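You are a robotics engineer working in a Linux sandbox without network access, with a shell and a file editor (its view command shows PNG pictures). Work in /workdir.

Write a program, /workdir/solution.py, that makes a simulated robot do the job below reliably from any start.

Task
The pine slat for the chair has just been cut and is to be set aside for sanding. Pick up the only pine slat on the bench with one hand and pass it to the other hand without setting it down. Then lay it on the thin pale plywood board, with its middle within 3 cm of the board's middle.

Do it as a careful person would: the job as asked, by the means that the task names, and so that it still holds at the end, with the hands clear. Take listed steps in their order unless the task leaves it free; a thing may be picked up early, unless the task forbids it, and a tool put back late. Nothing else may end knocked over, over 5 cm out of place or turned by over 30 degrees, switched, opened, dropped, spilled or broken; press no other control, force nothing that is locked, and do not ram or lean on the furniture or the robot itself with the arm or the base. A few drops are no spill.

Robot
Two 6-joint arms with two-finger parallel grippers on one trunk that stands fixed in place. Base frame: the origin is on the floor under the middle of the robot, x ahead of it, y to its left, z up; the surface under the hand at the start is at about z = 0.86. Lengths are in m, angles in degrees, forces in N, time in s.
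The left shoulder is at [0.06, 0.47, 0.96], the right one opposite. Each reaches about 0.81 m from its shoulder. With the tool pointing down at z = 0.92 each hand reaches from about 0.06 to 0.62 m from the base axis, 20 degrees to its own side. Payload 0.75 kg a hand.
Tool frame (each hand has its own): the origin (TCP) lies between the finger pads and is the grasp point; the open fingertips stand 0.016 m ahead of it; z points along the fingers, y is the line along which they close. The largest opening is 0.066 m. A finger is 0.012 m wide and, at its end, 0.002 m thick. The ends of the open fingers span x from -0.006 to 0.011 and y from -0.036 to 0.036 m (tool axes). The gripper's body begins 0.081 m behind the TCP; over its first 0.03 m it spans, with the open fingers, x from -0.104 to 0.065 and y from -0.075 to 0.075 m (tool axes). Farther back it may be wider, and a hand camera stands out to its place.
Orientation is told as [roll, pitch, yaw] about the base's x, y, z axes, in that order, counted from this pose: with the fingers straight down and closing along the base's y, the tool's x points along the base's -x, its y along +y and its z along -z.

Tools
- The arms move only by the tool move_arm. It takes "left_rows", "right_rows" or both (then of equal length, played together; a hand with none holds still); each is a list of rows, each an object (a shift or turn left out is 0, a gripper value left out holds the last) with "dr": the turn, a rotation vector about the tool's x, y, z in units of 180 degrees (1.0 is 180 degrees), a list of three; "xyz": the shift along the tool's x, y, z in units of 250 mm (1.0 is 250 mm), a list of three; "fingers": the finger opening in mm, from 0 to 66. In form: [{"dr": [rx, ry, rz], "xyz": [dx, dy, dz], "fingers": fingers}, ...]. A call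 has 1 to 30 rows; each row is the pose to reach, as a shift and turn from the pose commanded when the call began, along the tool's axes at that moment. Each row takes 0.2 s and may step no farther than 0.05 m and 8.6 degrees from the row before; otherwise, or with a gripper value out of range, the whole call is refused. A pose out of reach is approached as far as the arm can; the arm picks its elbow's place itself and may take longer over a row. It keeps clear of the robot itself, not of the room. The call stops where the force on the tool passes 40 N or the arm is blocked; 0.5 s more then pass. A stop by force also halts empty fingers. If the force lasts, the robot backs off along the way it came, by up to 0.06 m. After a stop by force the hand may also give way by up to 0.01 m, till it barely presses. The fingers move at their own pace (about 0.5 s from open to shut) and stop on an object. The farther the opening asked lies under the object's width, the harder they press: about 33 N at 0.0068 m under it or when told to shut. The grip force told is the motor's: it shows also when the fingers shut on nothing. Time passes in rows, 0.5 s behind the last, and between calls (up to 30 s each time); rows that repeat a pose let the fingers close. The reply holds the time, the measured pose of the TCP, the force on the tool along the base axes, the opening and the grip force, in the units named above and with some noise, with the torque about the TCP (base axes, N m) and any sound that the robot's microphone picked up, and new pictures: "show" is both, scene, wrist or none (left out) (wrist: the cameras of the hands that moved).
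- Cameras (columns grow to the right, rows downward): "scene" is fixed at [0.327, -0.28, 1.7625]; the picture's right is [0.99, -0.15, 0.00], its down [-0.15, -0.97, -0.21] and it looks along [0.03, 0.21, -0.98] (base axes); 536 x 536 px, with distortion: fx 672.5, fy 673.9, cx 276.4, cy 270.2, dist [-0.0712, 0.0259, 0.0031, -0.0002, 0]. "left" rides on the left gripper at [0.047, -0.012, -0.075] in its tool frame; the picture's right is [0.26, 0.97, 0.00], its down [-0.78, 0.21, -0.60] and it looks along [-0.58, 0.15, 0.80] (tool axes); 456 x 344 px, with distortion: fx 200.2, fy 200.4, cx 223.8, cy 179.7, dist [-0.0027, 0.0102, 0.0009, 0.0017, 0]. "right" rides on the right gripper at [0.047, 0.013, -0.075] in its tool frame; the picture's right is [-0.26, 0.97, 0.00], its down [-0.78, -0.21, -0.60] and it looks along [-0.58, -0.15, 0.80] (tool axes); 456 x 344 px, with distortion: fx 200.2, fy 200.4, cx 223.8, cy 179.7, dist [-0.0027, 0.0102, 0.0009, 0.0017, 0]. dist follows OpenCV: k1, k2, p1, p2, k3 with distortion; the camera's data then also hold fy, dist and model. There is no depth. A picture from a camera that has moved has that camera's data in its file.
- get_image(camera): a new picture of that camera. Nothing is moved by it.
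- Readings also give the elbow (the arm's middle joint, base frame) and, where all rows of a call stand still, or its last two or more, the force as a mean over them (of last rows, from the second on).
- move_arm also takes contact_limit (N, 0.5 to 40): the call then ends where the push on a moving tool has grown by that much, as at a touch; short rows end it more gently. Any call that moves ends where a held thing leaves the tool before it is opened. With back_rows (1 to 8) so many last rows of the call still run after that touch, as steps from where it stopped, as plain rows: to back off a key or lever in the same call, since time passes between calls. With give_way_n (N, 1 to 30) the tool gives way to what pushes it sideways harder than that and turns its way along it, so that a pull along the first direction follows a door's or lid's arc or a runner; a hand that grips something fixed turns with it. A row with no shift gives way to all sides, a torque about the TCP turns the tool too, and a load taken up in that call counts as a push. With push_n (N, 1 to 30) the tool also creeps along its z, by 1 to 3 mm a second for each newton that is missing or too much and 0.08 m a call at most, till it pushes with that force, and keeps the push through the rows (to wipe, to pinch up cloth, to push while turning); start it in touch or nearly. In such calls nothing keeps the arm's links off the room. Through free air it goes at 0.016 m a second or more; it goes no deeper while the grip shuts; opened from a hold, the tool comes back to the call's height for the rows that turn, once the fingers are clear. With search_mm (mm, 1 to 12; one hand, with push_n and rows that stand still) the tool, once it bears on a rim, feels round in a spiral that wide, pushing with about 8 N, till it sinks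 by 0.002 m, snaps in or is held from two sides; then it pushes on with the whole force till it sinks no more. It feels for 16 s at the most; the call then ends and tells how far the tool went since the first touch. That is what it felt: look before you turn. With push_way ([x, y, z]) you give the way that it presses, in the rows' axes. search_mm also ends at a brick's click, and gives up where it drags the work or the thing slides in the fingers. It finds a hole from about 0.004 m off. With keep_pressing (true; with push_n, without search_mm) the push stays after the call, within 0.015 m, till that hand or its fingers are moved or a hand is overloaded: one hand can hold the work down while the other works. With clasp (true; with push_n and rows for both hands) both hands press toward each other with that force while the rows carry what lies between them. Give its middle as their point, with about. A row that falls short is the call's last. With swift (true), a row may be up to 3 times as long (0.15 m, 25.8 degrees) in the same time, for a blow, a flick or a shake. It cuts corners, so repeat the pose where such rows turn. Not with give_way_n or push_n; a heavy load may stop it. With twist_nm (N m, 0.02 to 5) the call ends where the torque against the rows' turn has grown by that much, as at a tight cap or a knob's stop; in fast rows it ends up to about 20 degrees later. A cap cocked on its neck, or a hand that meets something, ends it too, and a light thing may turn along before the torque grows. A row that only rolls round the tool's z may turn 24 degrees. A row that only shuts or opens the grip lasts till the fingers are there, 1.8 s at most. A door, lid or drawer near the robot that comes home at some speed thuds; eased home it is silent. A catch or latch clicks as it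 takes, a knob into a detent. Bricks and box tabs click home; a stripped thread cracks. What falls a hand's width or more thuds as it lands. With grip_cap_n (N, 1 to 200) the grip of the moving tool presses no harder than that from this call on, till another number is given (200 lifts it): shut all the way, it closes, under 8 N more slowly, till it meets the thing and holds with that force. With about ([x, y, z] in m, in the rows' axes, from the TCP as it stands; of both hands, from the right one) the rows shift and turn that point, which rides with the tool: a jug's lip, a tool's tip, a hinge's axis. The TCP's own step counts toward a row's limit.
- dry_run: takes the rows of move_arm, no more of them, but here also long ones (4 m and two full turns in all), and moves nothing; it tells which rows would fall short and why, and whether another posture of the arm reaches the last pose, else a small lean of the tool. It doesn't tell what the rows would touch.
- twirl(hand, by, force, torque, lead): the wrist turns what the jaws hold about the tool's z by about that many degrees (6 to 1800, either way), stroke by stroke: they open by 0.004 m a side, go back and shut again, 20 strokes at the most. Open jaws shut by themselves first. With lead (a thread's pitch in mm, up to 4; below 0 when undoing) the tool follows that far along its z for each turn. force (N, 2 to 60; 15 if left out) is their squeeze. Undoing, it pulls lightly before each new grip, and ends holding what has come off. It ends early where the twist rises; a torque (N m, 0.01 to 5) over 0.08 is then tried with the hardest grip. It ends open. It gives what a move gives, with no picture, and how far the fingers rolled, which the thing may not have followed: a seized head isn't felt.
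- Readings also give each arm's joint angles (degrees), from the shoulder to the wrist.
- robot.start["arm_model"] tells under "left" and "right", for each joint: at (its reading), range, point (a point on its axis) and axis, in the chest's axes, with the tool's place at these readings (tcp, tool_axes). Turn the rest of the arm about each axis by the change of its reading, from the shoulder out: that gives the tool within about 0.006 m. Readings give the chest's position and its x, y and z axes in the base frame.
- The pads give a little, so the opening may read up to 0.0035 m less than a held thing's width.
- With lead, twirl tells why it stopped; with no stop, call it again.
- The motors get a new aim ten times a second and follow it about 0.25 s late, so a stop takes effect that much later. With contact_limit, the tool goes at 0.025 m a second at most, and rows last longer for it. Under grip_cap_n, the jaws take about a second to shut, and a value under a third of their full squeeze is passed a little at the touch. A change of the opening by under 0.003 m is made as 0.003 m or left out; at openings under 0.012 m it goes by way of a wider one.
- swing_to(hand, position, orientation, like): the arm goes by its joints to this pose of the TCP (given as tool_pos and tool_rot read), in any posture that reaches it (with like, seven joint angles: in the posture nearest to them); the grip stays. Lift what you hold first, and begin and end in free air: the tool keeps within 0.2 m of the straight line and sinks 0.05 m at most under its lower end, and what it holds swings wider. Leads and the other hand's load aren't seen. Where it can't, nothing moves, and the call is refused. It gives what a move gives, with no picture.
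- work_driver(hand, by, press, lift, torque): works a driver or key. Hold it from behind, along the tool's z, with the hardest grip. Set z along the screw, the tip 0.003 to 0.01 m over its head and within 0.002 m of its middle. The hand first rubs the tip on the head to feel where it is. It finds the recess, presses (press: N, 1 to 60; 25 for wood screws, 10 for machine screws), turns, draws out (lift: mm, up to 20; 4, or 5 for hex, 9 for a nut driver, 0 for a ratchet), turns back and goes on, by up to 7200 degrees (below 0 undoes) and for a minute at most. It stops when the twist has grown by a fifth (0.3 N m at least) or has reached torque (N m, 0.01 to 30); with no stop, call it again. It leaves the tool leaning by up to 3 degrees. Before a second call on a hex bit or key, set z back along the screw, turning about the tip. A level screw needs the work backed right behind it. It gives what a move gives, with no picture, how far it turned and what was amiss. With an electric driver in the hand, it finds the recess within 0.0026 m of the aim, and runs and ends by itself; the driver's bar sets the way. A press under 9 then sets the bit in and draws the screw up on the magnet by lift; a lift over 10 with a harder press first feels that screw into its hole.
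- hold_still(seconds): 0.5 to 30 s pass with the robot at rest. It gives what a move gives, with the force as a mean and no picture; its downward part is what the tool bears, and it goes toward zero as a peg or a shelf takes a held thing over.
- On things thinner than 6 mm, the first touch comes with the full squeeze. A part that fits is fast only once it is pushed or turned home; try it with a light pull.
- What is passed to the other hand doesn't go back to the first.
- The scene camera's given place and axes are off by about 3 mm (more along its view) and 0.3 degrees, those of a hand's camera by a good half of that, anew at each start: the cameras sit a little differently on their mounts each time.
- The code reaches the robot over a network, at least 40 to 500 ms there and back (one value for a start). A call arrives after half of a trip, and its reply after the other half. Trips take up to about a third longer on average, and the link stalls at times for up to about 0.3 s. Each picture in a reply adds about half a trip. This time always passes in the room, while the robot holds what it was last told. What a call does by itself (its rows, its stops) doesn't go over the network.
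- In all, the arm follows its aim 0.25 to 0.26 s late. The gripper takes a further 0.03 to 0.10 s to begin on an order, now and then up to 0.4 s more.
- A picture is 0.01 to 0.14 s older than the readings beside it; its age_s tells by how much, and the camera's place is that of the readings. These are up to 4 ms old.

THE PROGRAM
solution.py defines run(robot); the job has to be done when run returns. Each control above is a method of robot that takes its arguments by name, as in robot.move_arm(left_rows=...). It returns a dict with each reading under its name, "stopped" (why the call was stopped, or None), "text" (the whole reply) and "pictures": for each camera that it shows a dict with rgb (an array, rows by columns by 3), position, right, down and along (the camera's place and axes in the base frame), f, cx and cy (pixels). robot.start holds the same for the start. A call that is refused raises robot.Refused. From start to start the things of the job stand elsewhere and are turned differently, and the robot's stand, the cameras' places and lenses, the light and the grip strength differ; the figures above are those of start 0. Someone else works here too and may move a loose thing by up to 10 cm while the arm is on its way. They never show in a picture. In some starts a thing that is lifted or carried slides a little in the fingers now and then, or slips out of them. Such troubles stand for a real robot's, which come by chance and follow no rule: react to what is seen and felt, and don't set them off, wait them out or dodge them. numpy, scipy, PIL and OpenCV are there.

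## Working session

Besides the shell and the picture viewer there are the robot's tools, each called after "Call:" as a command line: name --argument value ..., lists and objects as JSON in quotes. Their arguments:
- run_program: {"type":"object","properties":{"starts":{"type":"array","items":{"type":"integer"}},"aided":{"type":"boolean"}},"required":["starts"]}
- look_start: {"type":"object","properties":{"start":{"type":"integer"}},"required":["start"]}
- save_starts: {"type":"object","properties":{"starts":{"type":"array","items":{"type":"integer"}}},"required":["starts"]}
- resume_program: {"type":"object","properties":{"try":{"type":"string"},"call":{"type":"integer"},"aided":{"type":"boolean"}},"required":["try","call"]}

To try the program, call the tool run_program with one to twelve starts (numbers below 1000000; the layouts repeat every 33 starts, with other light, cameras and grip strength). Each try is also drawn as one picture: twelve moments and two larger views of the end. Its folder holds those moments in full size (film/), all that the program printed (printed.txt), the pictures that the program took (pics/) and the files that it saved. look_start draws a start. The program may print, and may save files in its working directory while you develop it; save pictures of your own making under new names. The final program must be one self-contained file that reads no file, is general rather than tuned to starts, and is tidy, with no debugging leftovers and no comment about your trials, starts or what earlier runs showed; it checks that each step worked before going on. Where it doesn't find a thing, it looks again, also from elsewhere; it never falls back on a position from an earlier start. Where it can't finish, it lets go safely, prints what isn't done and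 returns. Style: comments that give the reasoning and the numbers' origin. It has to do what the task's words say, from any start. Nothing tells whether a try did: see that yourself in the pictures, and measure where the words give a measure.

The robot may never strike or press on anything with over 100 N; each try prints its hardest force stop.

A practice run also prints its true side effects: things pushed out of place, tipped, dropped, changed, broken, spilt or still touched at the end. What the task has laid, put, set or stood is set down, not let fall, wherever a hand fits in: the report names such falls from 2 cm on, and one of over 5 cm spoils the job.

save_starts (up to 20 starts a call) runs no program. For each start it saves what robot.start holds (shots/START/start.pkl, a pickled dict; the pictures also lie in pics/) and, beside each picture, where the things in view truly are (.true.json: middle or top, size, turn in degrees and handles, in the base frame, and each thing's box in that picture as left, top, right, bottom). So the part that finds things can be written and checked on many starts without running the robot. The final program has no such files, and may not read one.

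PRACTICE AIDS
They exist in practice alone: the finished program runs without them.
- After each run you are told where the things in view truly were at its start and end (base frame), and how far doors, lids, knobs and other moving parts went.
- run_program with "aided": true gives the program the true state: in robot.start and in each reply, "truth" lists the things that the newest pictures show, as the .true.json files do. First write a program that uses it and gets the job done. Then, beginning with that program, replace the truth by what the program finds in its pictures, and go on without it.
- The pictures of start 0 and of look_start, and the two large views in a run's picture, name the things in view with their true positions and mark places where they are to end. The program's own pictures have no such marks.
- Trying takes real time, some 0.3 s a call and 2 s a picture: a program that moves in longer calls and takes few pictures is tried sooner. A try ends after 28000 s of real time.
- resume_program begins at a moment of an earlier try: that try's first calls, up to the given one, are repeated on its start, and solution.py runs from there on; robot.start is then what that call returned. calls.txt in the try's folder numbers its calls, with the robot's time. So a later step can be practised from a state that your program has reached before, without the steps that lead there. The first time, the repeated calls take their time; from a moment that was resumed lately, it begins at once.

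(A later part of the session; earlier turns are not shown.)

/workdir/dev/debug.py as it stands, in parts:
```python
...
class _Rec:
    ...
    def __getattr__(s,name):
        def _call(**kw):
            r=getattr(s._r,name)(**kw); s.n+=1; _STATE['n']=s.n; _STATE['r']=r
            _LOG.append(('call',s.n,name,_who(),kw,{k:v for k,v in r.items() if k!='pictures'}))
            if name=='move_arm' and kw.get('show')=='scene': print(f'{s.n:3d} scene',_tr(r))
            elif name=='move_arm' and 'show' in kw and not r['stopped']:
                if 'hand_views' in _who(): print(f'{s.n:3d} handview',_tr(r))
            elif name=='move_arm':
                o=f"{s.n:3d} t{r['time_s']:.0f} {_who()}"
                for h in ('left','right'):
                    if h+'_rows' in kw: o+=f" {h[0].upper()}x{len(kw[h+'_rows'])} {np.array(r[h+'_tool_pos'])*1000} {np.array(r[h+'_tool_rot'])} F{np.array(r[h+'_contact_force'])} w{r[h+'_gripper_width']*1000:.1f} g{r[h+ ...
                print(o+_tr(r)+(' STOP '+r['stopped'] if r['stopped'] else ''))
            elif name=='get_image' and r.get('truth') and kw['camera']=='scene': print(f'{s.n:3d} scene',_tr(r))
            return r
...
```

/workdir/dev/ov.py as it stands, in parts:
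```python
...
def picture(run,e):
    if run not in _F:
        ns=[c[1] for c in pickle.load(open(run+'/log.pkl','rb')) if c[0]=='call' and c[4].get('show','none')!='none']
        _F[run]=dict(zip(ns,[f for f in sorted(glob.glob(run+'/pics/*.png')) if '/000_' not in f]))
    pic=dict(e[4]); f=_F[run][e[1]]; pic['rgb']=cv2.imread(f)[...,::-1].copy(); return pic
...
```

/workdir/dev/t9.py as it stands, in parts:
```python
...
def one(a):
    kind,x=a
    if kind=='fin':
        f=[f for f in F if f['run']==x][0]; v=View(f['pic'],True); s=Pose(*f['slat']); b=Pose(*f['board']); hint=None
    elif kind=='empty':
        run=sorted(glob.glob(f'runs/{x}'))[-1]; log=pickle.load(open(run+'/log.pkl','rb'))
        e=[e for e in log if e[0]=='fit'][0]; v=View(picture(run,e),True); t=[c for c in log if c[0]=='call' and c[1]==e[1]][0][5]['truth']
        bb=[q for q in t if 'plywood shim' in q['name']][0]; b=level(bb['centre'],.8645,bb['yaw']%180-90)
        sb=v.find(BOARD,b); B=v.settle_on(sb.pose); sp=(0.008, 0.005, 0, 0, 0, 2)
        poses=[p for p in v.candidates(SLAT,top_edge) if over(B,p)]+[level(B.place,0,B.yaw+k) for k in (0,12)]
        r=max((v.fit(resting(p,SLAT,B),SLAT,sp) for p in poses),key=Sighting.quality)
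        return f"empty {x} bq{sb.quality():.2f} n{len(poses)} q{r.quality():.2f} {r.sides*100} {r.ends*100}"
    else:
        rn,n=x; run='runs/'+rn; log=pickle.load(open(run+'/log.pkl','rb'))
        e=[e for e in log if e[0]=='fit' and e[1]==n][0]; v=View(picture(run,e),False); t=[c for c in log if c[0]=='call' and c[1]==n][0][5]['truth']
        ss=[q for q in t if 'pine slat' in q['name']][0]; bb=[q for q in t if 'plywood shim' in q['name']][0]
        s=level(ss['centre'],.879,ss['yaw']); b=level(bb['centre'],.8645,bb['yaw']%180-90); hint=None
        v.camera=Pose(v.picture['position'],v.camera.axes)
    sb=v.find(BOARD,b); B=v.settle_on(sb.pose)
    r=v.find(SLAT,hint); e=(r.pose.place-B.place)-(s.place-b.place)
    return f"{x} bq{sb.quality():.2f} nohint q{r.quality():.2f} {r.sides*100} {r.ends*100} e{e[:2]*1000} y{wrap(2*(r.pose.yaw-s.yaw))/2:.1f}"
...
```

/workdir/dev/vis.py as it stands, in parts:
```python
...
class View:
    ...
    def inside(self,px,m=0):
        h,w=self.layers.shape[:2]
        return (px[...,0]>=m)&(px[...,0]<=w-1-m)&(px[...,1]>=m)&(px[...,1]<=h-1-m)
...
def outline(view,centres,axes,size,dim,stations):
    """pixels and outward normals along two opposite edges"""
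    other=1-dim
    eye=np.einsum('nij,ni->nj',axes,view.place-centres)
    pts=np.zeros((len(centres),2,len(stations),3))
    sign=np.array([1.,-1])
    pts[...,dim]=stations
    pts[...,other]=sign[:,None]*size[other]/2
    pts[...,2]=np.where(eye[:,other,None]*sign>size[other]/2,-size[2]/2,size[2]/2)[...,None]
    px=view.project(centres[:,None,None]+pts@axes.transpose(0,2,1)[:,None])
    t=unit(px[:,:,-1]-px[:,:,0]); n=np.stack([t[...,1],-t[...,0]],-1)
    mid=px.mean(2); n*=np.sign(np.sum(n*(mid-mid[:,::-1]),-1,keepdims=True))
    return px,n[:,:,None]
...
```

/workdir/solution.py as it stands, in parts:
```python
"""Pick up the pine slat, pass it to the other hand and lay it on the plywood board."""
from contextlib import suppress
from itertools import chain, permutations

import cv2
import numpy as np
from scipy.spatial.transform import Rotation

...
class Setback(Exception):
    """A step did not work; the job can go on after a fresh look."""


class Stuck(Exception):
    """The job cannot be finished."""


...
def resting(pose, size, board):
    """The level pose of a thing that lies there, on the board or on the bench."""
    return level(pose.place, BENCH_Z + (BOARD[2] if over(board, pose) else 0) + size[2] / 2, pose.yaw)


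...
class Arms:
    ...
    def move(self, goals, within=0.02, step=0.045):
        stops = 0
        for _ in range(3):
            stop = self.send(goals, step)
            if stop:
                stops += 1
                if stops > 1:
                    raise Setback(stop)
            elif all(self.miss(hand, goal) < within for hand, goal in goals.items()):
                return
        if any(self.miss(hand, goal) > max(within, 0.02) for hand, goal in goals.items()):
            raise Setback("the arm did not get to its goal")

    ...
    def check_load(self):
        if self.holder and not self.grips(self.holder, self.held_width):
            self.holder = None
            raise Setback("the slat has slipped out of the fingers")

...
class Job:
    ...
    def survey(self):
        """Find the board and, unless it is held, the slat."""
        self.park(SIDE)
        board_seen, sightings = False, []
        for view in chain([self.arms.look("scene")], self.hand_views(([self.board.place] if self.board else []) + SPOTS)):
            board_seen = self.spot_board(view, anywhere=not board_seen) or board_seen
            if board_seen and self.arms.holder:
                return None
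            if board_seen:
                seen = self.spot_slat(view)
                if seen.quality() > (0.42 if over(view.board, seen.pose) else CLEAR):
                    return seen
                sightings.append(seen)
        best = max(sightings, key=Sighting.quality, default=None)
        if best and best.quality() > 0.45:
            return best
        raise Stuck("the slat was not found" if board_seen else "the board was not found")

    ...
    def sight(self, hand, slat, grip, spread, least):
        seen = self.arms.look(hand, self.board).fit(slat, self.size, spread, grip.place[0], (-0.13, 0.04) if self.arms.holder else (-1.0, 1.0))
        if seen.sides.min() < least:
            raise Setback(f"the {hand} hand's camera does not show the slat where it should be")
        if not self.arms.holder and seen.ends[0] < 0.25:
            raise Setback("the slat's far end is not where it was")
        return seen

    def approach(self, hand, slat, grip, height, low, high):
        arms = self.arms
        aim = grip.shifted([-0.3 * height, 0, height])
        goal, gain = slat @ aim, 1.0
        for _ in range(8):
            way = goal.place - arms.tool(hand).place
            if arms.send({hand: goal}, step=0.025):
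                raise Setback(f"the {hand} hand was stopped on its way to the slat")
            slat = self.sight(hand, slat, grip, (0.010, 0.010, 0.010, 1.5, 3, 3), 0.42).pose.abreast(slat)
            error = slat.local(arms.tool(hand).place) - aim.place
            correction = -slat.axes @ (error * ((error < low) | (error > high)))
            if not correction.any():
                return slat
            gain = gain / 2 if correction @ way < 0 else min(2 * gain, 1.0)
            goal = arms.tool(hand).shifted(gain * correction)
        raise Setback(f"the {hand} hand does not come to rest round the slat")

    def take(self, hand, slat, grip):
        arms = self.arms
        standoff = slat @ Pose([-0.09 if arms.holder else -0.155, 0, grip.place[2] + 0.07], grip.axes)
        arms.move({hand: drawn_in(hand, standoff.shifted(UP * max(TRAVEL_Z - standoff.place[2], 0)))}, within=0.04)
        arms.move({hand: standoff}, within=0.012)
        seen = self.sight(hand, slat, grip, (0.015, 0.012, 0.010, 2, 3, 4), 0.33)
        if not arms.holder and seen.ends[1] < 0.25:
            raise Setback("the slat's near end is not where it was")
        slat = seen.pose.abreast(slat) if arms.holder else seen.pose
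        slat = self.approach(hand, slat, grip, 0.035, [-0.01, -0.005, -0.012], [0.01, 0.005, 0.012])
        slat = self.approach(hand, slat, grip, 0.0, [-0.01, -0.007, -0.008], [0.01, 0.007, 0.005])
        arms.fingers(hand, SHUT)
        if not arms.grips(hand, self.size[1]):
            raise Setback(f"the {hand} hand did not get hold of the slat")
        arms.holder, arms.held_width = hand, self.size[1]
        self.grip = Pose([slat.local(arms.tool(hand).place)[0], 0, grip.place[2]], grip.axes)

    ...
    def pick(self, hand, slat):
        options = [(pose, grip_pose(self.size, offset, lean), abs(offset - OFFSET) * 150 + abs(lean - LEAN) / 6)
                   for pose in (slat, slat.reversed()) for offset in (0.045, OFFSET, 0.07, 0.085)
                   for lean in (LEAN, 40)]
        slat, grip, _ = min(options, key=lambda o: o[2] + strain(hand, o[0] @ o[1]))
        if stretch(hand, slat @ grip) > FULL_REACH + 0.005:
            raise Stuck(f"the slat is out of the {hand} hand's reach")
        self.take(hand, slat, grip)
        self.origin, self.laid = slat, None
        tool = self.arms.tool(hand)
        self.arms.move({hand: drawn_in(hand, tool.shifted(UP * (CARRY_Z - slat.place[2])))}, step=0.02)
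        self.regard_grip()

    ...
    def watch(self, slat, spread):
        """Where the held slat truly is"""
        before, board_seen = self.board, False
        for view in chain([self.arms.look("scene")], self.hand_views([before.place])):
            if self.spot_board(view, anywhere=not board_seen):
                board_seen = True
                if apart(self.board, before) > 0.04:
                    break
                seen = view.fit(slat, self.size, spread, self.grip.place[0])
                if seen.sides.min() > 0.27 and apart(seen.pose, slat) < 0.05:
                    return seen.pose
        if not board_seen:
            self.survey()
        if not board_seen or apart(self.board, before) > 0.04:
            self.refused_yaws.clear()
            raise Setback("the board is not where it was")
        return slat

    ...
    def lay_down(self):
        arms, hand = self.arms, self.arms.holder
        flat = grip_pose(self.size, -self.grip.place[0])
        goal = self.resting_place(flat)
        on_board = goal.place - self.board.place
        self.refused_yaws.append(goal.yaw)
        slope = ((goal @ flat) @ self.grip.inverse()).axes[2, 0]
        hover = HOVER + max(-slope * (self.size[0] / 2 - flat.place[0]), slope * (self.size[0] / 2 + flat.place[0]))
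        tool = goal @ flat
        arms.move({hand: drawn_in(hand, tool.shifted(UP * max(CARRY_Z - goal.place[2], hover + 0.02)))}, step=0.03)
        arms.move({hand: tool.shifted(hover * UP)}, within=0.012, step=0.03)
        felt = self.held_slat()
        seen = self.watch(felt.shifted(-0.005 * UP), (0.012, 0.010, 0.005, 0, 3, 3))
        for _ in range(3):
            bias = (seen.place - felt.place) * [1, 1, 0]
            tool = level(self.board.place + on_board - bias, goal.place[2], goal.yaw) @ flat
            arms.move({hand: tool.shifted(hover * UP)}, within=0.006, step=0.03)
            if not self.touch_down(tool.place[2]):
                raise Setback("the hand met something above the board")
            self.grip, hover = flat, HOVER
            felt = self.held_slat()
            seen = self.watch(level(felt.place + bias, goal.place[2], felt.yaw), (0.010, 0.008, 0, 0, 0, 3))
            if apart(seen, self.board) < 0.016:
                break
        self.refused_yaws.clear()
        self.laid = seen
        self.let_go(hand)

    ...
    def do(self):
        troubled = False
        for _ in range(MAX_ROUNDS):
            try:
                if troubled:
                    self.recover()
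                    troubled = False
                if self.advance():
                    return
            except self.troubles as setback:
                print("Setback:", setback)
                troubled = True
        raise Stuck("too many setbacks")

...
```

```bash
cd /workdir && cp dev/src.py dev/src_v4.py && cat > dev/src.py <<'EOF'
"""Pick up the pine slat, pass it to the other hand and lay it on the plywood board.

Slat and board are boxes of pale wood, so both are found by fitting a box's outline to the edges in a picture.
The arms are soft, and the hands truly lie millimetres and degrees away from their readings. Fine moves are
therefore steered by what one picture shows of two things: the hand against the slat, the slat against the board.
Lengths are in m, angles in degrees.
"""
from contextlib import suppress
from itertools import chain, permutations

import cv2
import numpy as np
from scipy.spatial.transform import Rotation

# The work: the bench's height as given, and the measured length, width and thickness of the two things.
BENCH_Z = 0.86
SLAT = np.array([0.30, 0.038, 0.020])
BOARD = np.array([0.27, 0.14, 0.009])
CENTRED = 0.025  # the task's 3 cm, less 5 mm for the error of a picture

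# The robot, from its description and its arm model.
SIDE = {"left": 1.0, "right": -1.0}
SHOULDER = {hand: np.array([0.06, 0.47 * side, 0.96]) for hand, side in SIDE.items()}
HAND_LENGTH = 0.20  # from the wrist to the TCP
EASY_REACH = 0.575  # from shoulder to wrist; the straight arm is 0.606 long and follows small moves badly
FULL_REACH = 0.598
OPEN, SHUT = 66, 0
FRONT = np.array([-0.104, 0.0, -0.081])  # the corner of the gripper's body that juts out most, in tool axes
TOOL_DOWN = np.diag([-1.0, 1.0, -1.0])
UP = np.array([0.0, 0.0, 1.0])

# The grip. Each hand takes the slat's sides from above, leaning back toward its own end. The lean draws the wrist
# into reach, lets the hand's camera look along the slat, and keeps the two grippers apart at the handover.
LEAN = 35.0
OFFSET = 0.058  # the first hand's distance from the slat's middle: near balance, with room for the second hand
HAND_GAP = 0.025  # between the grippers' bodies, for the errors of both arms

# Heights. The slat is carried low, so that it would not fall far; empty hands pass over the things on the bench.
CARRY_Z = 0.96
TRAVEL_Z = 1.06
HOVER = 0.04  # above the board: clear of it even if the arm sags by 2 cm

# The search: a top view of the bench, 1.14 m square, in cells of about two pixels of the scene camera.
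CELL = 0.003
MAP_MIDDLE = np.array([0.5, 0.0])
MAP_CELLS = 380
YELLOW, LIGHT, WOOD, BLIND = range(4)  # the layers of a View
SPOTS = [(0.48, 0.0), (0.52, -0.18), (0.45, 0.12), (0.5, -0.34), (0.62, -0.1)]  # hand views that cover both reaches

# Edge strengths run from 0 to 1: a sharp edge of wood gives about 0.75, a hidden one counts as HIDDEN.
HIDDEN = 0.3
FAINT = 0.38  # the least for an edge that is really seen
CLEAR = 0.58  # the quality from which one picture is proof enough; it takes three good edges

MAX_ROUNDS = 10  # the job takes two (doing it, checking it); the others are for setbacks


class Setback(Exception):
    """A step did not work; the job can go on after a fresh look."""


class Stuck(Exception):
    """The job cannot be finished."""


# ---------------------------------------------------------------- geometry

def turn(axis, degrees):
    return Rotation.from_euler(axis, degrees, degrees=True).as_matrix()


def unit(v):
    return v / np.maximum(np.linalg.norm(v, axis=-1, keepdims=True), 1e-9)


def ramp(value, low, high):
    return np.clip((value - low) / (high - low), 0, 1)


def wrap(degrees):
    return (degrees + 180) % 360 - 180


class Pose:
    """A place and three axes (the columns of a matrix). A thing's x runs along its length."""

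    def __init__(self, place, axes):
        self.place = np.asarray(place, float)
        self.axes = axes

    def __matmul__(self, other):
        return Pose(self.point(other.place), self.axes @ other.axes)

    def inverse(self):
        return Pose(-self.place @ self.axes, self.axes.T)

    def point(self, local):
        return self.place + np.asarray(local) @ self.axes.T

    def local(self, point):
        return (point - self.place) @ self.axes

    def shifted(self, by):
        return Pose(self.place + by, self.axes)

    def abreast(self, other):
        """This pose, slid along its length until it is level with the other."""
        return self.shifted(self.axes[:, 0] * self.local(other.place)[0])

    def reversed(self):
        return Pose(self.place, self.axes @ turn("z", 180))

    @property
    def yaw(self):
        return np.degrees(np.arctan2(self.axes[1, 0], self.axes[0, 0]))


def level(xy, z, yaw):
    return Pose([xy[0], xy[1], z], turn("z", yaw))


def apart(one, other):
    return np.linalg.norm((one.place - other.place)[:2])


def alike(one, other, distance, degrees):
    """Whether two poses of a box agree; which end is which does not matter."""
    return apart(one, other) < distance and abs(wrap(2 * (one.yaw - other.yaw))) < 2 * degrees


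def over(board, pose):
    return board is not None and np.all(np.abs(board.local(pose.place)[:2]) < BOARD[:2] / 2)


def resting(pose, size, board):
    """The level pose of a thing that lies there, on the board or on the bench."""
    return level(pose.place, BENCH_Z + (BOARD[2] if over(board, pose) else 0) + size[2] / 2, pose.yaw)


def grip_pose(size, offset=OFFSET, lean=LEAN):
    """The tool in the slat's frame: the TCP 3 mm under the top face, or as low as the fingertips allow."""
    tip = 0.016 * np.cos(np.radians(lean)) + 0.011 * np.sin(np.radians(lean))  # the tips' corner, under the TCP
    height = max(-size[2] / 2 + tip + 0.001, size[2] / 2 - 0.003)
    return Pose([-offset, 0, height], turn("y", -lean) @ TOOL_DOWN)


def wrist_of(hand, tool):
    """The wrist, from the shoulder."""
    return tool.place - HAND_LENGTH * tool.axes[:, 2] - SHOULDER[hand]


def stretch(hand, tool):
    return np.linalg.norm(wrist_of(hand, tool))


def strain(hand, tool):
    """How awkward a pose is: 1 for each 5 mm past the easy reach or 5 degrees of wrist roll past 100."""
    wrist = wrist_of(hand, tool)
    reach = np.linalg.norm(wrist)
    roll = wrap(np.degrees(np.arctan2(-tool.axes[0, 1], tool.axes[1, 1]) - np.arctan2(wrist[1], wrist[0])))
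    return 200 * max(reach - EASY_REACH, 0) + 2000 * max(reach - FULL_REACH, 0) + max(abs(roll) - 100, 0) / 5


def drawn_in(hand, tool):
    """The pose, drawn toward the shoulder at its own height until it is in easy reach."""
    wrist = wrist_of(hand, tool)
    excess = np.hypot(*wrist[:2]) - np.sqrt(EASY_REACH ** 2 - wrist[2] ** 2)
    return tool.shifted(-max(excess, 0) * unit(wrist * [1, 1, 0]))


def lookout(hand, spot):
    """A pose from which the hand's camera sees a spot on the bench at about 45 degrees, beside the fingers."""
    tool = Pose([-0.20, -0.02 * SIDE[hand], 0.24], turn("y", -32) @ TOOL_DOWN)
    return drawn_in(hand, level(spot, BENCH_Z, -80 * SIDE[hand]) @ tool)


# ---------------------------------------------------------------- seeing

class Sighting:
    """A box fitted to a picture, with the strengths of its two long sides and its two ends (+x first)."""

    def __init__(self, pose, size, sides=(0, 0), ends=(0, 0)):
        self.pose, self.size = pose, size
        self.sides, self.ends = np.array(sides, float), np.array(ends, float)

    def quality(self):
        """A geometric mean: the sides count twice, and a missing end alone does not rule the box out."""
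        return self.sides.prod() ** (1 / 3) * np.maximum(self.ends, 0.1).prod() ** (1 / 6)


def contrast(more, less, layer, half):
    """The step between two samples as a strength. It saturates, so that no glaring edge outvotes the others."""
    step = np.maximum(more[..., layer] - less[..., layer], 0)
    return step / (step + half)


def unless_hidden(strength, inside, outside):
    blind = np.maximum(inside[..., BLIND], outside[..., BLIND])
    return strength * (1 - blind) + HIDDEN * blind


def wood_edge(inside, outside, deep, far):
    """Wood against the bench: a step in colour or in shade, with wood deep inside and better none far outside."""
    shade = contrast(inside, outside, LIGHT, 0.10) + contrast(outside, inside, LIGHT, 0.10)
    step = np.maximum(contrast(inside, outside, YELLOW, 0.03), 0.8 * shade)
    strength = (step + 0.3 * (1 - far[..., WOOD])) / 1.3 * (0.15 + 0.85 * deep[..., WOOD])
    return unless_hidden(strength, inside, outside)


def top_edge(inside, outside, deep, far):
    """The slat over the board: alike in colour, but its top face is lighter than its sides and their shadow."""
    colour = contrast(inside, outside, YELLOW, 0.03) * deep[..., WOOD] * (1 - far[..., WOOD])
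    return unless_hidden(np.maximum(colour, contrast(inside, outside, LIGHT, 0.06)), inside, outside)


class View:
    """One picture. It is steady if its camera's pose is known to millimetres, which a hand's camera's is not."""

    def __init__(self, picture, steady, board=None):
        self.picture = picture
        self.steady = steady
        self.board = board
        axes = np.array([picture["right"], picture["down"], picture["along"]], float)
        self.camera = Pose(picture["position"], axes.T)
        # In logarithms, exposure and colour cast are offsets; they are read off the pale grey bench, which makes
        # up the bright and least yellow part of a picture. Wood is a few percent yellower than that.
        logs = np.log(cv2.GaussianBlur(picture["rgb"].astype(np.float32), (0, 0), 0.9) + 10)
        red, green, blue = cv2.split(logs)
        light = logs.mean(axis=2)
        light -= np.percentile(light, 85)
        yellow = (green - blue) - 0.5 * (red - green)
        yellow -= np.percentile(yellow[light > -0.35], 25)
        wood = ramp(yellow, 0.02, 0.05) * ramp(light, -0.9, -0.6)
        blind = ramp(-light, 1.0, 1.4)  # under a third of the bench's brightness: the black robot is in the way
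        self.layers = np.dstack([yellow, light, wood, blind]).astype(np.float32)

    def project(self, points):
        """Pixels, by OpenCV's lens model."""
        pic = self.picture
        local = self.camera.local(points)
        depth = np.maximum(local[..., 2], 1e-3)
        x, y = local[..., 0] / depth, local[..., 1] / depth
        k1, k2, p1, p2, k3 = pic["dist"]
        r2 = np.minimum(x * x + y * y, 2.0)  # the polynomial holds only up to the picture's corners
        gain = 1 + r2 * (k1 + r2 * (k2 + r2 * k3))
        column = pic["f"] * (x * gain + 2 * p1 * x * y + p2 * (r2 + 2 * x * x)) + pic["cx"]
        row = pic["fy"] * (y * gain + p1 * (r2 + 2 * y * y) + 2 * p2 * x * y) + pic["cy"]
        return np.stack([column, row], axis=-1)

    def shows(self, pixels, margin=0):
        last = np.array(self.layers.shape[1::-1]) - 1
        return np.all((pixels >= margin) & (pixels <= last - margin), axis=-1)

    def sample(self, pixels):
        grid = pixels.reshape(-1, pixels.shape[-2], 2).astype(np.float32)
        values = cv2.remap(self.layers, grid, None, cv2.INTER_LINEAR, borderMode=cv2.BORDER_REPLICATE)
        return values.reshape(pixels.shape[:-1] + (-1,))

    def from_above(self, z):
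        """The layers as a map of the plane at that height, without what is seen too flatly to be placed."""
        steps = (np.arange(MAP_CELLS) - MAP_CELLS / 2) * CELL
        x, y = np.meshgrid(MAP_MIDDLE[0] + steps, MAP_MIDDLE[1] + steps)
        points = np.dstack([x, y, np.full_like(x, z)])
        pixels = self.project(points)
        steep = unit(self.camera.place - points)[..., 2] > np.cos(np.radians(57))
        return self.sample(pixels) * (self.shows(pixels) & steep)[..., None].astype(np.float32)

    def outline(self, places, axes, size, along, stations, top_only=False):
        """Pixels on two opposite edges of each box. Where a side face shows, its lower edge is the outline."""
        across = 1 - along
        sign = np.array([1.0, -1.0])
        eye = np.einsum("nij,ni->nj", axes, self.camera.place - places)
        face_seen = eye[:, across, None] * sign > size[across] / 2
        points = np.zeros((len(places), 2, len(stations), 3))
        points[..., along] = stations
        points[..., across] = sign[:, None] * size[across] / 2
        points[..., 2] = np.where(face_seen & (not top_only), -size[2] / 2, size[2] / 2)[..., None]
        return self.project(places[:, None, None] + points @ axes.transpose(0, 2, 1)[:, None])

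    def edge_strength(self, pixels, gap, measure):
        """The mean strength of each edge of an outline, from samples gap pixels inside and outside of it."""
        outward = unit(pixels[:, :, -1] - pixels[:, :, 0])[..., ::-1] * [1, -1]
        middle = pixels.mean(axis=2)
        outward *= np.sign(np.sum(outward * (middle - middle[:, ::-1]), axis=-1, keepdims=True))
        samples = (self.sample(pixels + reach * outward[:, :, None]) for reach in (-gap, gap, -gap - 2, gap + 3))
        return (measure(*samples) * self.shows(pixels)).mean(axis=2)

    def fit(self, guess, size, spread, pivot=0.0, span=(-1.0, 1.0)):
        """Fit a box near a guess.

        spread is how far the guess may be off, as standard deviations: along, across and up, then roll, pitch and
        yaw about the point pivot on its length. span is the part of the length that is looked at.
        """
        inner = size[0] / 2 - 0.02
        line = np.linspace(max(span[0], -inner), min(span[1], inner), 200)
        pixels = self.project(guess.point(np.outer(line, [1, 0, 0]) + UP * size[2] / 2))
        seen = self.shows(pixels, margin=8)
        if seen.sum() < 20:
            return Sighting(guess, size)
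        # Near parts fill more pixels and tell more, so the samples are spaced partly by their pixels.
        path = np.r_[0, np.cumsum(np.linalg.norm(np.diff(pixels[seen], axis=0), axis=1) ** 0.7)]
        stations = np.interp(np.linspace(0, path[-1], 24), path, line[seen]), np.linspace(-0.4, 0.4, 7) * size[1]
        end_weights = 0.15 * (np.abs(span[::-1]) > size[0] / 2)
        on_board = size is not BOARD and over(self.board, guess)
        measure = top_edge if on_board else wood_edge
        arm = np.array([pivot, 0, 0])
        scale = np.r_[spread[:3], np.radians(spread[3:])]

        def poses(changes):
            axes = guess.axes @ Rotation.from_rotvec((changes * scale)[:, 3:]).as_matrix()
            return guess.point(arm + (changes * scale)[:, :3]) - axes @ arm, axes

        def edges(changes, gap):
            boxes = poses(changes)
            return [self.edge_strength(self.outline(*boxes, size, along, stations[along], on_board), gap, measure)
                    for along in (0, 1)]

        def ranked(changes, gap):
            changes = np.clip(changes, -4, 4)
            sides, ends = edges(changes, gap)
            # The last term holds to the guess whatever the picture leaves open.
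            merit = np.sqrt(sides.prod(axis=1)) + ends @ end_weights - 0.004 * np.sum(changes ** 2, axis=1)
            return changes[np.argsort(-merit)]

        # Differential evolution, with the gap narrowing from the guess's error in pixels to the picture's blur.
        rng = np.random.default_rng(0)
        changes = rng.normal(0, 1.5, (3000, 6)) * (scale > 0)
        for gap in (() if self.steady else (7, 6, 5, 4)) + (3, 2.5, 2, 1.5, 1.5, 1.5, 1.5):
            best = ranked(changes, gap)[:80]
            a, b, c = best[rng.integers(0, 80, (3, 700))]
            changes = np.vstack([best, a + 0.6 * (b - c) + rng.normal(0, 0.004 * gap, a.shape) * (scale > 0)])
        # Only the short ends fix the box lengthwise, so that direction gets a scan of its own.
        slid = np.tile(best[:10].mean(axis=0), (200, 1))
        slid[:, 0] = np.linspace(-3, 3, 200)
        winner = ranked(slid, 1.5)[:1]
        (place,), (axes,) = poses(winner)
        (sides,), (ends,) = edges(winner, 2)
        return Sighting(Pose(place, axes), size, sides, ends)

    def candidates(self, size, measure, count=5):
        """The likeliest poses of a box anywhere on the bench: its rectangle is slid over the map at every turn."""
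        layers = self.from_above(BENCH_Z + size[2])
        length, width = (int(round(s / CELL)) for s in size[:2])
        half = MAP_CELLS / 2
        peaks = []
        for yaw in range(-90, 90, 2):
            turned = cv2.warpAffine(layers, cv2.getRotationMatrix2D((half, half), yaw, 1), layers.shape[:2])
            found = []
            for axis, window, offset in ((0, (length, 1), width // 2), (1, (1, width), length // 2)):
                mean = cv2.blur(turned, (5, 1) if axis == 0 else (1, 5))
                slack = 3 if self.steady else 3 + 2 * (offset // 10)  # a tilt of the camera scales the map by a tenth
                for sign in (1, -1):
                    edge = cv2.blur(measure(*(np.roll(mean, sign * cells, axis) for cells in (1, -1, 2, -2))), window)
                    edge = cv2.dilate(edge, np.ones((slack, 1) if axis == 0 else (1, slack)))
                    found.append(np.roll(edge, -sign * offset, axis))
            match = np.sqrt(np.abs(found[0] * found[1])) + 0.2 * (found[2] + found[3])
            match *= cv2.blur(turned[..., WOOD], (length, width))
            row, column = np.unravel_index(match.argmax(), match.shape)
            xy = MAP_MIDDLE + turn("z", yaw)[:2, :2] @ ((np.array([column, row]) - half) * CELL)
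            peaks.append((match[row, column], level(xy, BENCH_Z + size[2] / 2, yaw)))
        poses = []
        for _, pose in sorted(peaks, key=lambda peak: -peak[0]):
            if not any(alike(pose, other, 0.012, 7) for other in poses):
                poses.append(pose)
        return poses[:count]

    def find(self, size, hint=None):
        """The best fit of a lying box. Unless the view is steady, height and tilt are fitted too."""
        spread = (0.008, 0.005, 0, 0, 0, 2) if self.steady else (0.012, 0.01, 0.01, 2.5, 2.5, 3)
        poses = self.candidates(size, wood_edge) + ([hint] if hint else [])
        if self.board and size is not BOARD:
            poses += [pose for pose in self.candidates(size, top_edge) if over(self.board, pose)]
        fits = [self.fit(resting(pose, size, self.board), size, spread) for pose in poses]
        return max(fits, key=Sighting.quality)

    def settle_on(self, seen, board):
        """Correct the camera so that the board, fitted at seen, lies at board: the view is then steady."""
        if seen.axes[:, 0] @ board.axes[:, 0] < 0:
            seen = seen.reversed()
        self.camera = board @ seen.inverse() @ self.camera
        self.board, self.steady = board, True
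        # The board's face is wood however pale it looks, and its rim must not pass for an edge of the slat.
        corners = self.project(board.point(BOARD / 2 * [[1, 1, 1], [1, -1, 1], [-1, -1, 1], [-1, 1, 1]]))
        face, rim = np.zeros((2, *self.layers.shape[:2]), np.uint8)
        cv2.fillConvexPoly(face, np.round(corners).astype(np.int32), 1)
        for along in (0, 1):
            stations = np.linspace(-0.5, 0.5, 9) * BOARD[along]
            edges = self.outline(board.place[None], board.axes[None], BOARD, along, stations)[0]
            cv2.polylines(rim, list(np.round(edges).astype(np.int32)), False, 1, thickness=5)
        self.layers[face > 0, WOOD] = 1
        self.layers[rim > 0, BLIND] = 1


# ---------------------------------------------------------------- moving

class Arms:
    """The robot in base-frame poses. After every move it checks that a held slat is still there."""

    def __init__(self, robot):
        self.robot = robot
        self.reading = robot.start
        self.holder = None
        self.held_width = 0.0

    def tool(self, hand):
        return Pose(self.reading[hand + "_tool_pos"], turn("xyz", self.reading[hand + "_tool_rot"]) @ TOOL_DOWN)

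    def width(self, hand):
        return self.reading[hand + "_gripper_width"]

    def grips(self, hand, width):
        return abs(self.width(hand) - width) < 0.006  # the pads give by up to 0.0035

    def check_load(self):
        if self.holder and not self.grips(self.holder, self.held_width):
            self.holder = None
            raise Setback("the slat has slipped out of the fingers")

    def look(self, camera, board=None):
        """Pictures are older than their readings, so one is taken only after a row at rest."""
        hand, show = (camera, "wrist") if camera in SIDE else ("left", "scene")
        self.reading = self.robot.move_arm(**{hand + "_rows": [{"xyz": [0, 0, 0]}]}, show=show)
        self.check_load()
        return View(self.reading["pictures"][camera], camera not in SIDE, board)

    def send(self, goals, step=0.045):
        """One straight call toward the goals, eased in and out. Returns why it was stopped, or None."""
        ways = {}
        for hand, goal in goals.items():
            way = self.tool(hand).inverse() @ goal
            ways[hand] = way.place, Rotation.from_matrix(way.axes).as_rotvec()
        # A row may go 0.05 m or turn 0.15 rad, so a radian counts as 0.33 m.
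        steps = max(max(np.linalg.norm(shift), np.linalg.norm(spin) * 0.33) for shift, spin in ways.values()) / step
        paces = [1.0] if steps <= 0.5 else [0.3, 0.7] + [1.0] * int(np.ceil(max(steps - 2, 0))) + [0.7, 0.3]
        shares = (np.cumsum(paces) / np.sum(paces))[:30]
        rows = {hand + "_rows": [{"xyz": (share * shift / 0.25).tolist(), "dr": (share * spin / np.pi).tolist()}
                                 for share in shares] for hand, (shift, spin) in ways.items()}
        self.reading = self.robot.move_arm(**rows)
        self.check_load()
        return self.reading["stopped"]

    def nudge(self, hand, shift):
        """Shift a hand slowly. Returns how far it followed."""
        before = self.tool(hand)
        self.send({hand: before.shifted(shift)}, step=0.01)
        return self.tool(hand).place - before.place

    def miss(self, hand, goal):
        """The distance from a goal; a turn counts by what it does 0.1 m from the TCP."""
        way = self.tool(hand).inverse() @ goal
        return max(np.linalg.norm(way.place), 0.1 * Rotation.from_matrix(way.axes).magnitude())

    def move(self, goals, within=0.02, step=0.045):
        """The soft joints come to rest short of a goal, so the rest of the way is sent again."""
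        stops = 0
        for _ in range(3):
            stop = self.send(goals, step)
            if stop:
                stops += 1
                if stops > 1:  # one stop may be the joints' friction, two are an obstacle
                    raise Setback(stop)
            elif all(self.miss(hand, goal) < within for hand, goal in goals.items()):
                return
        if any(self.miss(hand, goal) > max(within, 0.02) for hand, goal in goals.items()):
            raise Setback("the arm did not get to its goal")

    def fingers(self, hand, opening):
        """Four rows and the pause behind them outlast the gripper's stroke and delay (1 s together)."""
        for _ in range(3):
            self.reading = self.robot.move_arm(**{hand + "_rows": [{"fingers": opening}] * 4})
            if not self.reading["stopped"]:
                return


# ---------------------------------------------------------------- the job

class Job:
    def __init__(self, robot):
        self.arms = Arms(robot)
        self.troubles = Setback, robot.Refused
        self.giver, self.taker = "right", "left"
        self.size = SLAT  # as it lies: flat, or on its edge after a fall
        self.board = None  # where the board was last seen
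        self.origin = None  # where the slat was last picked up
        self.grip = None  # the holding tool in the slat's frame
        self.passed = False
        self.laid = None  # where the slat was let go on the board
        self.failed_yaws = []  # ways of laying it that did not work

    # -- looking round

    def rise(self, hand, z):
        tool = self.arms.tool(hand)
        if tool.place[2] < z - 0.02:
            self.arms.move({hand: drawn_in(hand, tool.shifted(UP * (z - tool.place[2])))}, within=0.03, step=0.03)

    def park(self, hands):
        """Up, then back in front of the shoulder, out of the scene camera's way. A held slat stays level."""
        places = {hand: Pose([0.29, SIDE[hand] * 0.40, 1.10], self.grip.axes if hand == self.arms.holder else TOOL_DOWN)
                  for hand in hands}
        places = {hand: place for hand, place in places.items() if self.arms.miss(hand, place) > 0.04}
        for hand in places:
            self.rise(hand, TRAVEL_Z)
        if places:
            self.arms.move(places, within=0.04)

    def hand_views(self, spots):
        for spot in spots:
            place = lookout(self.giver, spot)
            if self.arms.miss(self.giver, place) > 0.03:
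                self.arms.move({self.giver: place}, within=0.03)
            yield self.arms.look(self.giver)

    def views(self, spots):
        """The scene; then, for as long as more is asked for (glare may wash it out), the free hand's views."""
        return chain([self.arms.look("scene")], self.hand_views(spots))

    def spot_board(self, view, known):
        """Settle the view on the board if it shows it. A board that is known from a moment ago stays as it is."""
        seen = view.find(BOARD, self.board)
        if self.board and view.steady:
            # With its ends covered the outline can slide lengthwise: keep the old place while it fits about as well.
            still = view.fit(self.board, BOARD, (0.002, 0.002, 0, 0, 0, 0.7))
            seen = still if still.quality() > seen.quality() - 0.1 else seen
        # A faint outline will do where the board is expected, but a new place takes a good one.
        shift = apart(seen.pose, self.board) if self.board else np.inf
        if seen.quality() < (FAINT if shift < 0.02 else 0.52) or (known and shift > 0.04):
            return False
        if not known:
            self.board = resting(seen.pose, BOARD, None)
        view.settle_on(seen.pose, self.board)
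        return True

    def spot_slat(self, view):
        seen = view.find(SLAT, self.laid)
        if seen.quality() < CLEAR and self.origin and not self.laid:  # it has fallen, perhaps on its edge
            on_edge = view.find(SLAT[[0, 2, 1]])
            seen = on_edge if on_edge.quality() > seen.quality() + 0.1 else seen
        return seen

    def survey(self):
        """Find the board and, unless it is held, the slat, whose sighting is returned."""
        self.park(SIDE)
        board_seen, doubtful = False, []
        for view in self.views(([self.board.place] if self.board else []) + SPOTS):
            board_seen = self.spot_board(view, board_seen) or board_seen
            if not board_seen:
                continue
            if self.arms.holder:
                return None
            seen = self.spot_slat(view)
            if seen.quality() < 0.42 or seen.ends.max() < 0.5:  # without an end, its middle is not known
                continue
            # A sighting that is not clear may be the board's rim or grain, so it needs a second witness.
            witnesses = [other.pose for other in doubtful] + ([self.laid] if self.laid else [])
            if seen.quality() > CLEAR or any(alike(seen.pose, pose, 0.03, 10) for pose in witnesses):
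                return seen
            if seen.sides.min() > FAINT:
                doubtful.append(seen)
        if doubtful:  # the hand's camera checks it from close by before the fingers go down
            return max(doubtful, key=Sighting.quality)
        raise Stuck("the slat was not found" if board_seen else "the board was not found")

    # -- gripping

    def sight(self, hand, slat, grip, spread):
        """The slat as this hand's camera sees it. The camera shares the hand's errors, so they cancel."""
        held = self.arms.holder is not None
        span = (-0.13, 0.04) if held else (-1.0, 1.0)  # the holding hand hides what lies beyond
        seen = self.arms.look(hand, self.board).fit(slat, self.size, spread, grip.place[0], span)
        if seen.sides.min() < FAINT or (not held and seen.ends[0] < 0.25):
            raise Setback(f"the {hand} hand's camera does not show the slat where it should be")
        return seen

    def approach(self, hand, slat, grip, height, low, high):
        """Steer the hand to that height over its grip, until its error (along, across, up) is in low..high."""
        arms = self.arms
        aim = grip.shifted([-0.3 * height, 0, height])
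        goal, gain = slat @ aim, 1.0
        for _ in range(8):
            way = goal.place - arms.tool(hand).place
            if arms.send({hand: goal}, step=0.025):
                raise Setback(f"the {hand} hand was stopped on its way to the slat")
            # A short move adds little error. The near end is out of sight by now, so the place along is kept.
            slat = self.sight(hand, slat, grip, (0.008, 0.004, 0.0035, 0.5, 1.3, 0.7)).pose.abreast(slat)
            error = slat.local(arms.tool(hand).place) - aim.place
            correction = -slat.axes @ (error * ((error < low) | (error > high)))
            if not correction.any():
                return slat
            gain = gain / 2 if correction @ way < 0 else min(2 * gain, 1.0)  # sticking joints overshoot
            goal = arms.tool(hand).shifted(gain * correction)
        raise Setback(f"the {hand} hand does not come to rest round the slat")

    def take(self, hand, slat, grip):
        """Grip the slat, whether it lies or the other hand holds it."""
        arms = self.arms
        # First a look from 7 cm above the grip. For a lying slat it is from behind its end, so that both ends show.
        standoff = slat @ Pose([-0.09 if arms.holder else -0.155, 0, grip.place[2] + 0.07], grip.axes)
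        arms.move({hand: drawn_in(hand, standoff.shifted(UP * max(TRAVEL_Z - standoff.place[2], 0)))}, within=0.04)
        arms.move({hand: standoff}, within=0.012)
        seen = self.sight(hand, slat, grip, (0.015, 0.012, 0.012, 1.5, 2.5, 4))  # the whole error of an arm
        if not arms.holder and seen.ends[1] < 0.25:
            raise Setback("the slat's near end is not where it was")
        slat = seen.pose.abreast(slat) if arms.holder else seen.pose
        # The open fingers clear the slat by 14 mm a side; half of that is allowed, and less before going down.
        slat = self.approach(hand, slat, grip, 0.035, [-0.01, -0.005, -0.012], [0.01, 0.005, 0.012])
        slat = self.approach(hand, slat, grip, 0.0, [-0.01, -0.007, -0.008], [0.01, 0.007, 0.005])
        arms.fingers(hand, SHUT)
        if not arms.grips(hand, self.size[1]):
            raise Setback(f"the {hand} hand did not get hold of the slat")
        arms.holder, arms.held_width = hand, self.size[1]
        self.grip = Pose([slat.local(arms.tool(hand).place)[0], 0, grip.place[2]], grip.axes)

    def held_slat(self):
        return self.arms.tool(self.arms.holder) @ self.grip.inverse()

    def regard_grip(self):
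        """See how the slat sits in the fingers: the pads fix it sideways, but it can tip between them."""
        hand = self.arms.holder
        view = self.arms.look(hand, self.board)
        seen = view.fit(self.held_slat(), self.size, (0.01, 0.0015, 0.003, 1.5, 5, 1), self.grip.place[0])
        if seen.sides.min() > 0.35:
            grip = seen.pose.inverse() @ self.arms.tool(hand)
            self.grip = Pose([self.grip.place[0], *grip.place[1:]], grip.axes)

    def flat_grip(self):
        """The grip as it is once the slat lies flat again."""
        return grip_pose(self.size, -self.grip.place[0])

    def carry(self, slat):
        self.arms.move({self.arms.holder: slat @ self.grip}, within=0.012, step=0.03)

    def pick(self, hand, slat):
        """Lift the slat by the end that suits the arm; grip farther out or lean more only for the sake of reach."""
        options = [(pose, grip_pose(self.size, offset, lean), abs(offset - OFFSET) * 150 + abs(lean - LEAN) / 6)
                   for pose in (slat, slat.reversed())
                   for offset in (0.045, OFFSET, 0.07, 0.085) for lean in (LEAN, LEAN + 5)]
        slat, grip, _ = min(options, key=lambda option: option[2] + strain(hand, option[0] @ option[1]))
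        if stretch(hand, slat @ grip) > FULL_REACH + 0.005:
            raise Stuck(f"the slat is out of the {hand} hand's reach")
        self.take(hand, slat, grip)
        self.origin, self.laid = slat, None
        lifted = self.arms.tool(hand).shifted(UP * (CARRY_Z - slat.place[2]))
        self.arms.move({hand: drawn_in(hand, lifted)}, step=0.02)
        self.regard_grip()

    def let_go(self, hand):
        """Open, and draw the fingers back and up, clear of the slat."""
        arms = self.arms
        if arms.holder == hand:
            arms.holder = None
        for _ in range(2):
            if arms.width(hand) < 0.063:
                arms.fingers(hand, OPEN)
        tool = arms.tool(hand)
        if tool.place[2] < TRAVEL_Z - 0.02:
            arms.move({hand: drawn_in(hand, tool.shifted(0.04 * (UP - tool.axes[:, 2])))}, within=0.03, step=0.02)

    # -- the handover

    def meeting_place(self, grip):
        """The slat pointing from hand to hand, in easy reach of both.

        It stays 0.10 to 0.14 m short of the board's middle, so that the taking hand comes down over the bare board
        and not over whatever stands beyond it.
        """
        side = SIDE[self.taker]
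        wished = self.board.place[:2] - [0, 0.14 * side]

        def cost(slat):
            taking = (slat.reversed() @ grip).shifted(0.05 * UP)
            return (strain(self.giver, slat @ self.grip) + strain(self.taker, taking)
                    + 20 * np.linalg.norm(slat.place[:2] - wished)
                    + 200 * max((slat.place[1] - wished[1]) * side - 0.04, 0))

        places = (level((x, y), CARRY_Z, 90 * side)
                  for x in np.arange(0.30, 0.55, 0.01) for y in np.arange(-0.2, 0.2, 0.01))
        return min(places, key=cost)

    def hand_over(self):
        # The taker grips as near to the middle as the two bodies allow, where the slat is least apt to tip.
        offset = self.grip.point(FRONT)[0] + HAND_GAP + grip_pose(self.size, 0).point(FRONT)[0]
        grip = grip_pose(self.size, max(offset, 0.035))
        meeting = self.meeting_place(grip)
        self.carry(meeting)
        self.regard_grip()
        if self.arms.miss(self.giver, meeting @ self.grip) > 0.012:  # it has tipped on the way
            self.carry(meeting)
        self.take(self.taker, self.held_slat().reversed(), grip)
        self.passed = True
        self.let_go(self.giver)
        self.park([self.giver])
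        self.regard_grip()

    # -- laying down

    def overhang(self, slat, tool):
        """How far the slat or the low part of the gripper's body juts over the board's edge on the arm's side."""
        axis = np.argmax(np.abs(self.board.axes[1, :2]))
        outward = self.board.axes[:, axis] * np.sign(SIDE[self.arms.holder] * self.board.axes[1, axis])
        body = tool.point([[x, y, -0.081] for x in (0, 0.065) for y in (-0.075, 0.075)])
        corners = slat.point([[x * self.size[0], y * self.size[1], 0] for x in (-0.5, 0.5) for y in (-0.5, 0.5)])
        return np.max((np.vstack([body, corners]) - self.board.place) @ outward) - BOARD[axis] / 2

    def resting_place(self):
        """The slat on the board's middle, as nearly along it as the reach and the room for the hand allow.

        Other things may stand right beside the board, so the hand should stay 25 mm (an arm's error) within its
        edge. A shift of 6 mm sideways and a turn of 10 degrees each weigh about as much as a strain of 1.
        """
        def cost(option):
            slat, untidiness = option
            tool = slat @ self.flat_grip()
            failed = sum(max(10 - abs(wrap(slat.yaw - yaw)), 0) / 2 for yaw in self.failed_yaws)
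            return (untidiness + failed + strain(self.arms.holder, tool.shifted(HOVER * UP))
                    + 150 * max(self.overhang(slat, tool) + 0.025, 0))

        options = [(resting(level(self.board.point([0, shift, 0]), 0, self.board.yaw + askew), self.size, self.board),
                    abs(wrap(2 * askew)) / 20 + abs(shift) * 160)
                   for askew in np.arange(0, 360, 2.5) for shift in (-0.006, 0, 0.006)]
        return min(options, key=cost)[0]

    def watch(self, slat, spread):
        """Where the held slat truly is over the board, which must not have moved; the guess if it does not show."""
        before, board_seen = self.board, False
        for view in self.views([before.place]):
            if self.spot_board(view, board_seen):
                board_seen = True
                if apart(self.board, before) > 0.04:
                    break
                seen = view.fit(slat, self.size, spread, self.grip.place[0])
                if seen.sides.min() > 0.27 and apart(seen.pose, slat) < 0.05:  # the hand covers a part of the sides
                    return seen.pose
        if board_seen and apart(self.board, before) <= 0.04:
            return slat
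        self.failed_yaws.clear()
        if not board_seen:
            self.survey()
        raise Setback("the board is not where it was")

    def touch_down(self, z):
        """Lower the slat until it is borne. Returns whether that was at about the height z of the tool.

        Friction swamps the force reading, so the touch is told by the hand no longer following steps of 8 mm.
        The soft arm presses with only a few newtons for that, and the lag is taken back before letting go.
        """
        arms, hand = self.arms, self.arms.holder
        arms.nudge(hand, UP * min(z - arms.tool(hand).place[2], 0))
        lag = 0.0
        for _ in range(8):
            sunk = -arms.nudge(hand, -0.008 * UP)[2]
            lag = lag + 0.008 - sunk if sunk < 0.004 else max(0.008 - sunk, 0)
            if lag > 0.011:  # more than one step, which sticking joints alone may swallow
                break
        arms.nudge(hand, lag * UP)
        return arms.tool(hand).place[2] < z + 0.015

    def lay_down(self):
        arms, hand = self.arms, self.arms.holder
        flat, goal = self.flat_grip(), self.resting_place()
        from_middle = goal.place - self.board.place
        self.failed_yaws.append(goal.yaw)  # until it has worked
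        # A slat that has tipped in the fingers needs more height for its low end; the board levels it again.
        tool = goal @ flat
        slope = (tool @ self.grip.inverse()).axes[2, 0]
        hover = HOVER + abs(slope) * self.size[0] / 2 + slope * flat.place[0]
        arms.move({hand: drawn_in(hand, tool.shifted(UP * max(CARRY_Z - goal.place[2], hover + 0.02)))}, step=0.03)
        arms.move({hand: tool.shifted(hover * UP)}, within=0.012, step=0.03)
        felt = self.held_slat()
        seen = self.watch(felt.shifted(-0.005 * UP), (0.012, 0.010, 0.005, 0, 3, 3))  # the arm sags unread
        for _ in range(3):
            bias = (seen.place - felt.place) * [1, 1, 0]
            tool = level(self.board.place + from_middle - bias, goal.place[2], goal.yaw) @ flat
            arms.move({hand: tool.shifted(hover * UP)}, within=0.006, step=0.03)
            if not self.touch_down(tool.place[2]):
                raise Setback("the hand met something above the board")
            self.grip, hover = flat, HOVER
            felt = self.held_slat()
            seen = self.watch(level(felt.place + bias, goal.place[2], felt.yaw), (0.010, 0.008, 0, 0, 0, 3))
            if apart(seen, self.board) < 0.016:  # about half of the allowance: letting go may shift it a little
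                break
        self.failed_yaws.clear()
        self.laid = seen
        self.let_go(hand)

    # -- the whole

    def advance(self):
        """Do whatever is left to do. Returns True once a look shows the slat laid and centred."""
        if not self.arms.holder:
            seen = self.survey()
            if self.laid and apart(seen.pose, self.board) < CENTRED:
                self.park(SIDE)
                return True
            self.size = seen.size
            slat = resting(seen.pose, self.size, self.board)
            if not self.passed:
                self.giver, self.taker = min(permutations(SIDE), key=lambda hands: (
                    np.linalg.norm(slat.place - SHOULDER[hands[0]])
                    + np.linalg.norm(self.board.place - SHOULDER[hands[1]])))
            hand = self.taker if self.passed else self.giver  # once passed, it does not go back to the first hand
            self.park([other for other in SIDE if other != hand])
            self.pick(hand, slat)
        if not self.passed:
            self.hand_over()
        self.lay_down()
        return False

    def recover(self):
        """Empty hands open and withdraw; a held slat goes up into free air."""
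        for hand in SIDE:
            if hand != self.arms.holder:
                self.let_go(hand)
                self.park([hand])
        if self.arms.holder:
            self.rise(self.arms.holder, CARRY_Z + 0.05)
            self.regard_grip()

    def do(self):
        troubled = False
        for _ in range(MAX_ROUNDS):
            try:
                if troubled:
                    self.recover()
                    troubled = False
                if self.advance():
                    return
            except self.troubles as setback:
                print("Setback:", setback)
                troubled = True
        raise Stuck("too many setbacks")

    def give_up(self):
        """Set a held slat down, on the board if it has been passed and else where it lay, and withdraw."""
        for _ in range(3):
            with suppress(*self.troubles):
                self.recover()
                hand = self.arms.holder
                if hand:
                    tool = (self.resting_place() if self.passed else self.origin) @ self.flat_grip()
                    self.arms.move({hand: drawn_in(hand, tool.shifted(0.1 * UP))}, step=0.03)
                    self.arms.move({hand: tool.shifted(HOVER * UP)}, step=0.03)
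                    self.touch_down(tool.place[2])
                    self.let_go(hand)
                    self.park([hand])
                return


def run(robot):
    job = Job(robot)
    try:
        job.do()
        print("Done: the slat has been passed and lies on the middle of the board.")
    except Stuck as trouble:
        job.give_up()
        steps = ([] if job.passed else ["passing the slat to the other hand"]) + ["laying the slat on the board's middle"]
        print(f"Not done: {' and '.join(steps)} ({trouble}).")
EOF
awk 'length>120{print FILENAME": "FNR": "length}' dev/src.py; python3 -m pyflakes dev/src.py 2>/dev/null; cd dev && python3 -c "import src"; wc -l src.py
```

```text
dev/src.py: 856: 122
857 src.py
```

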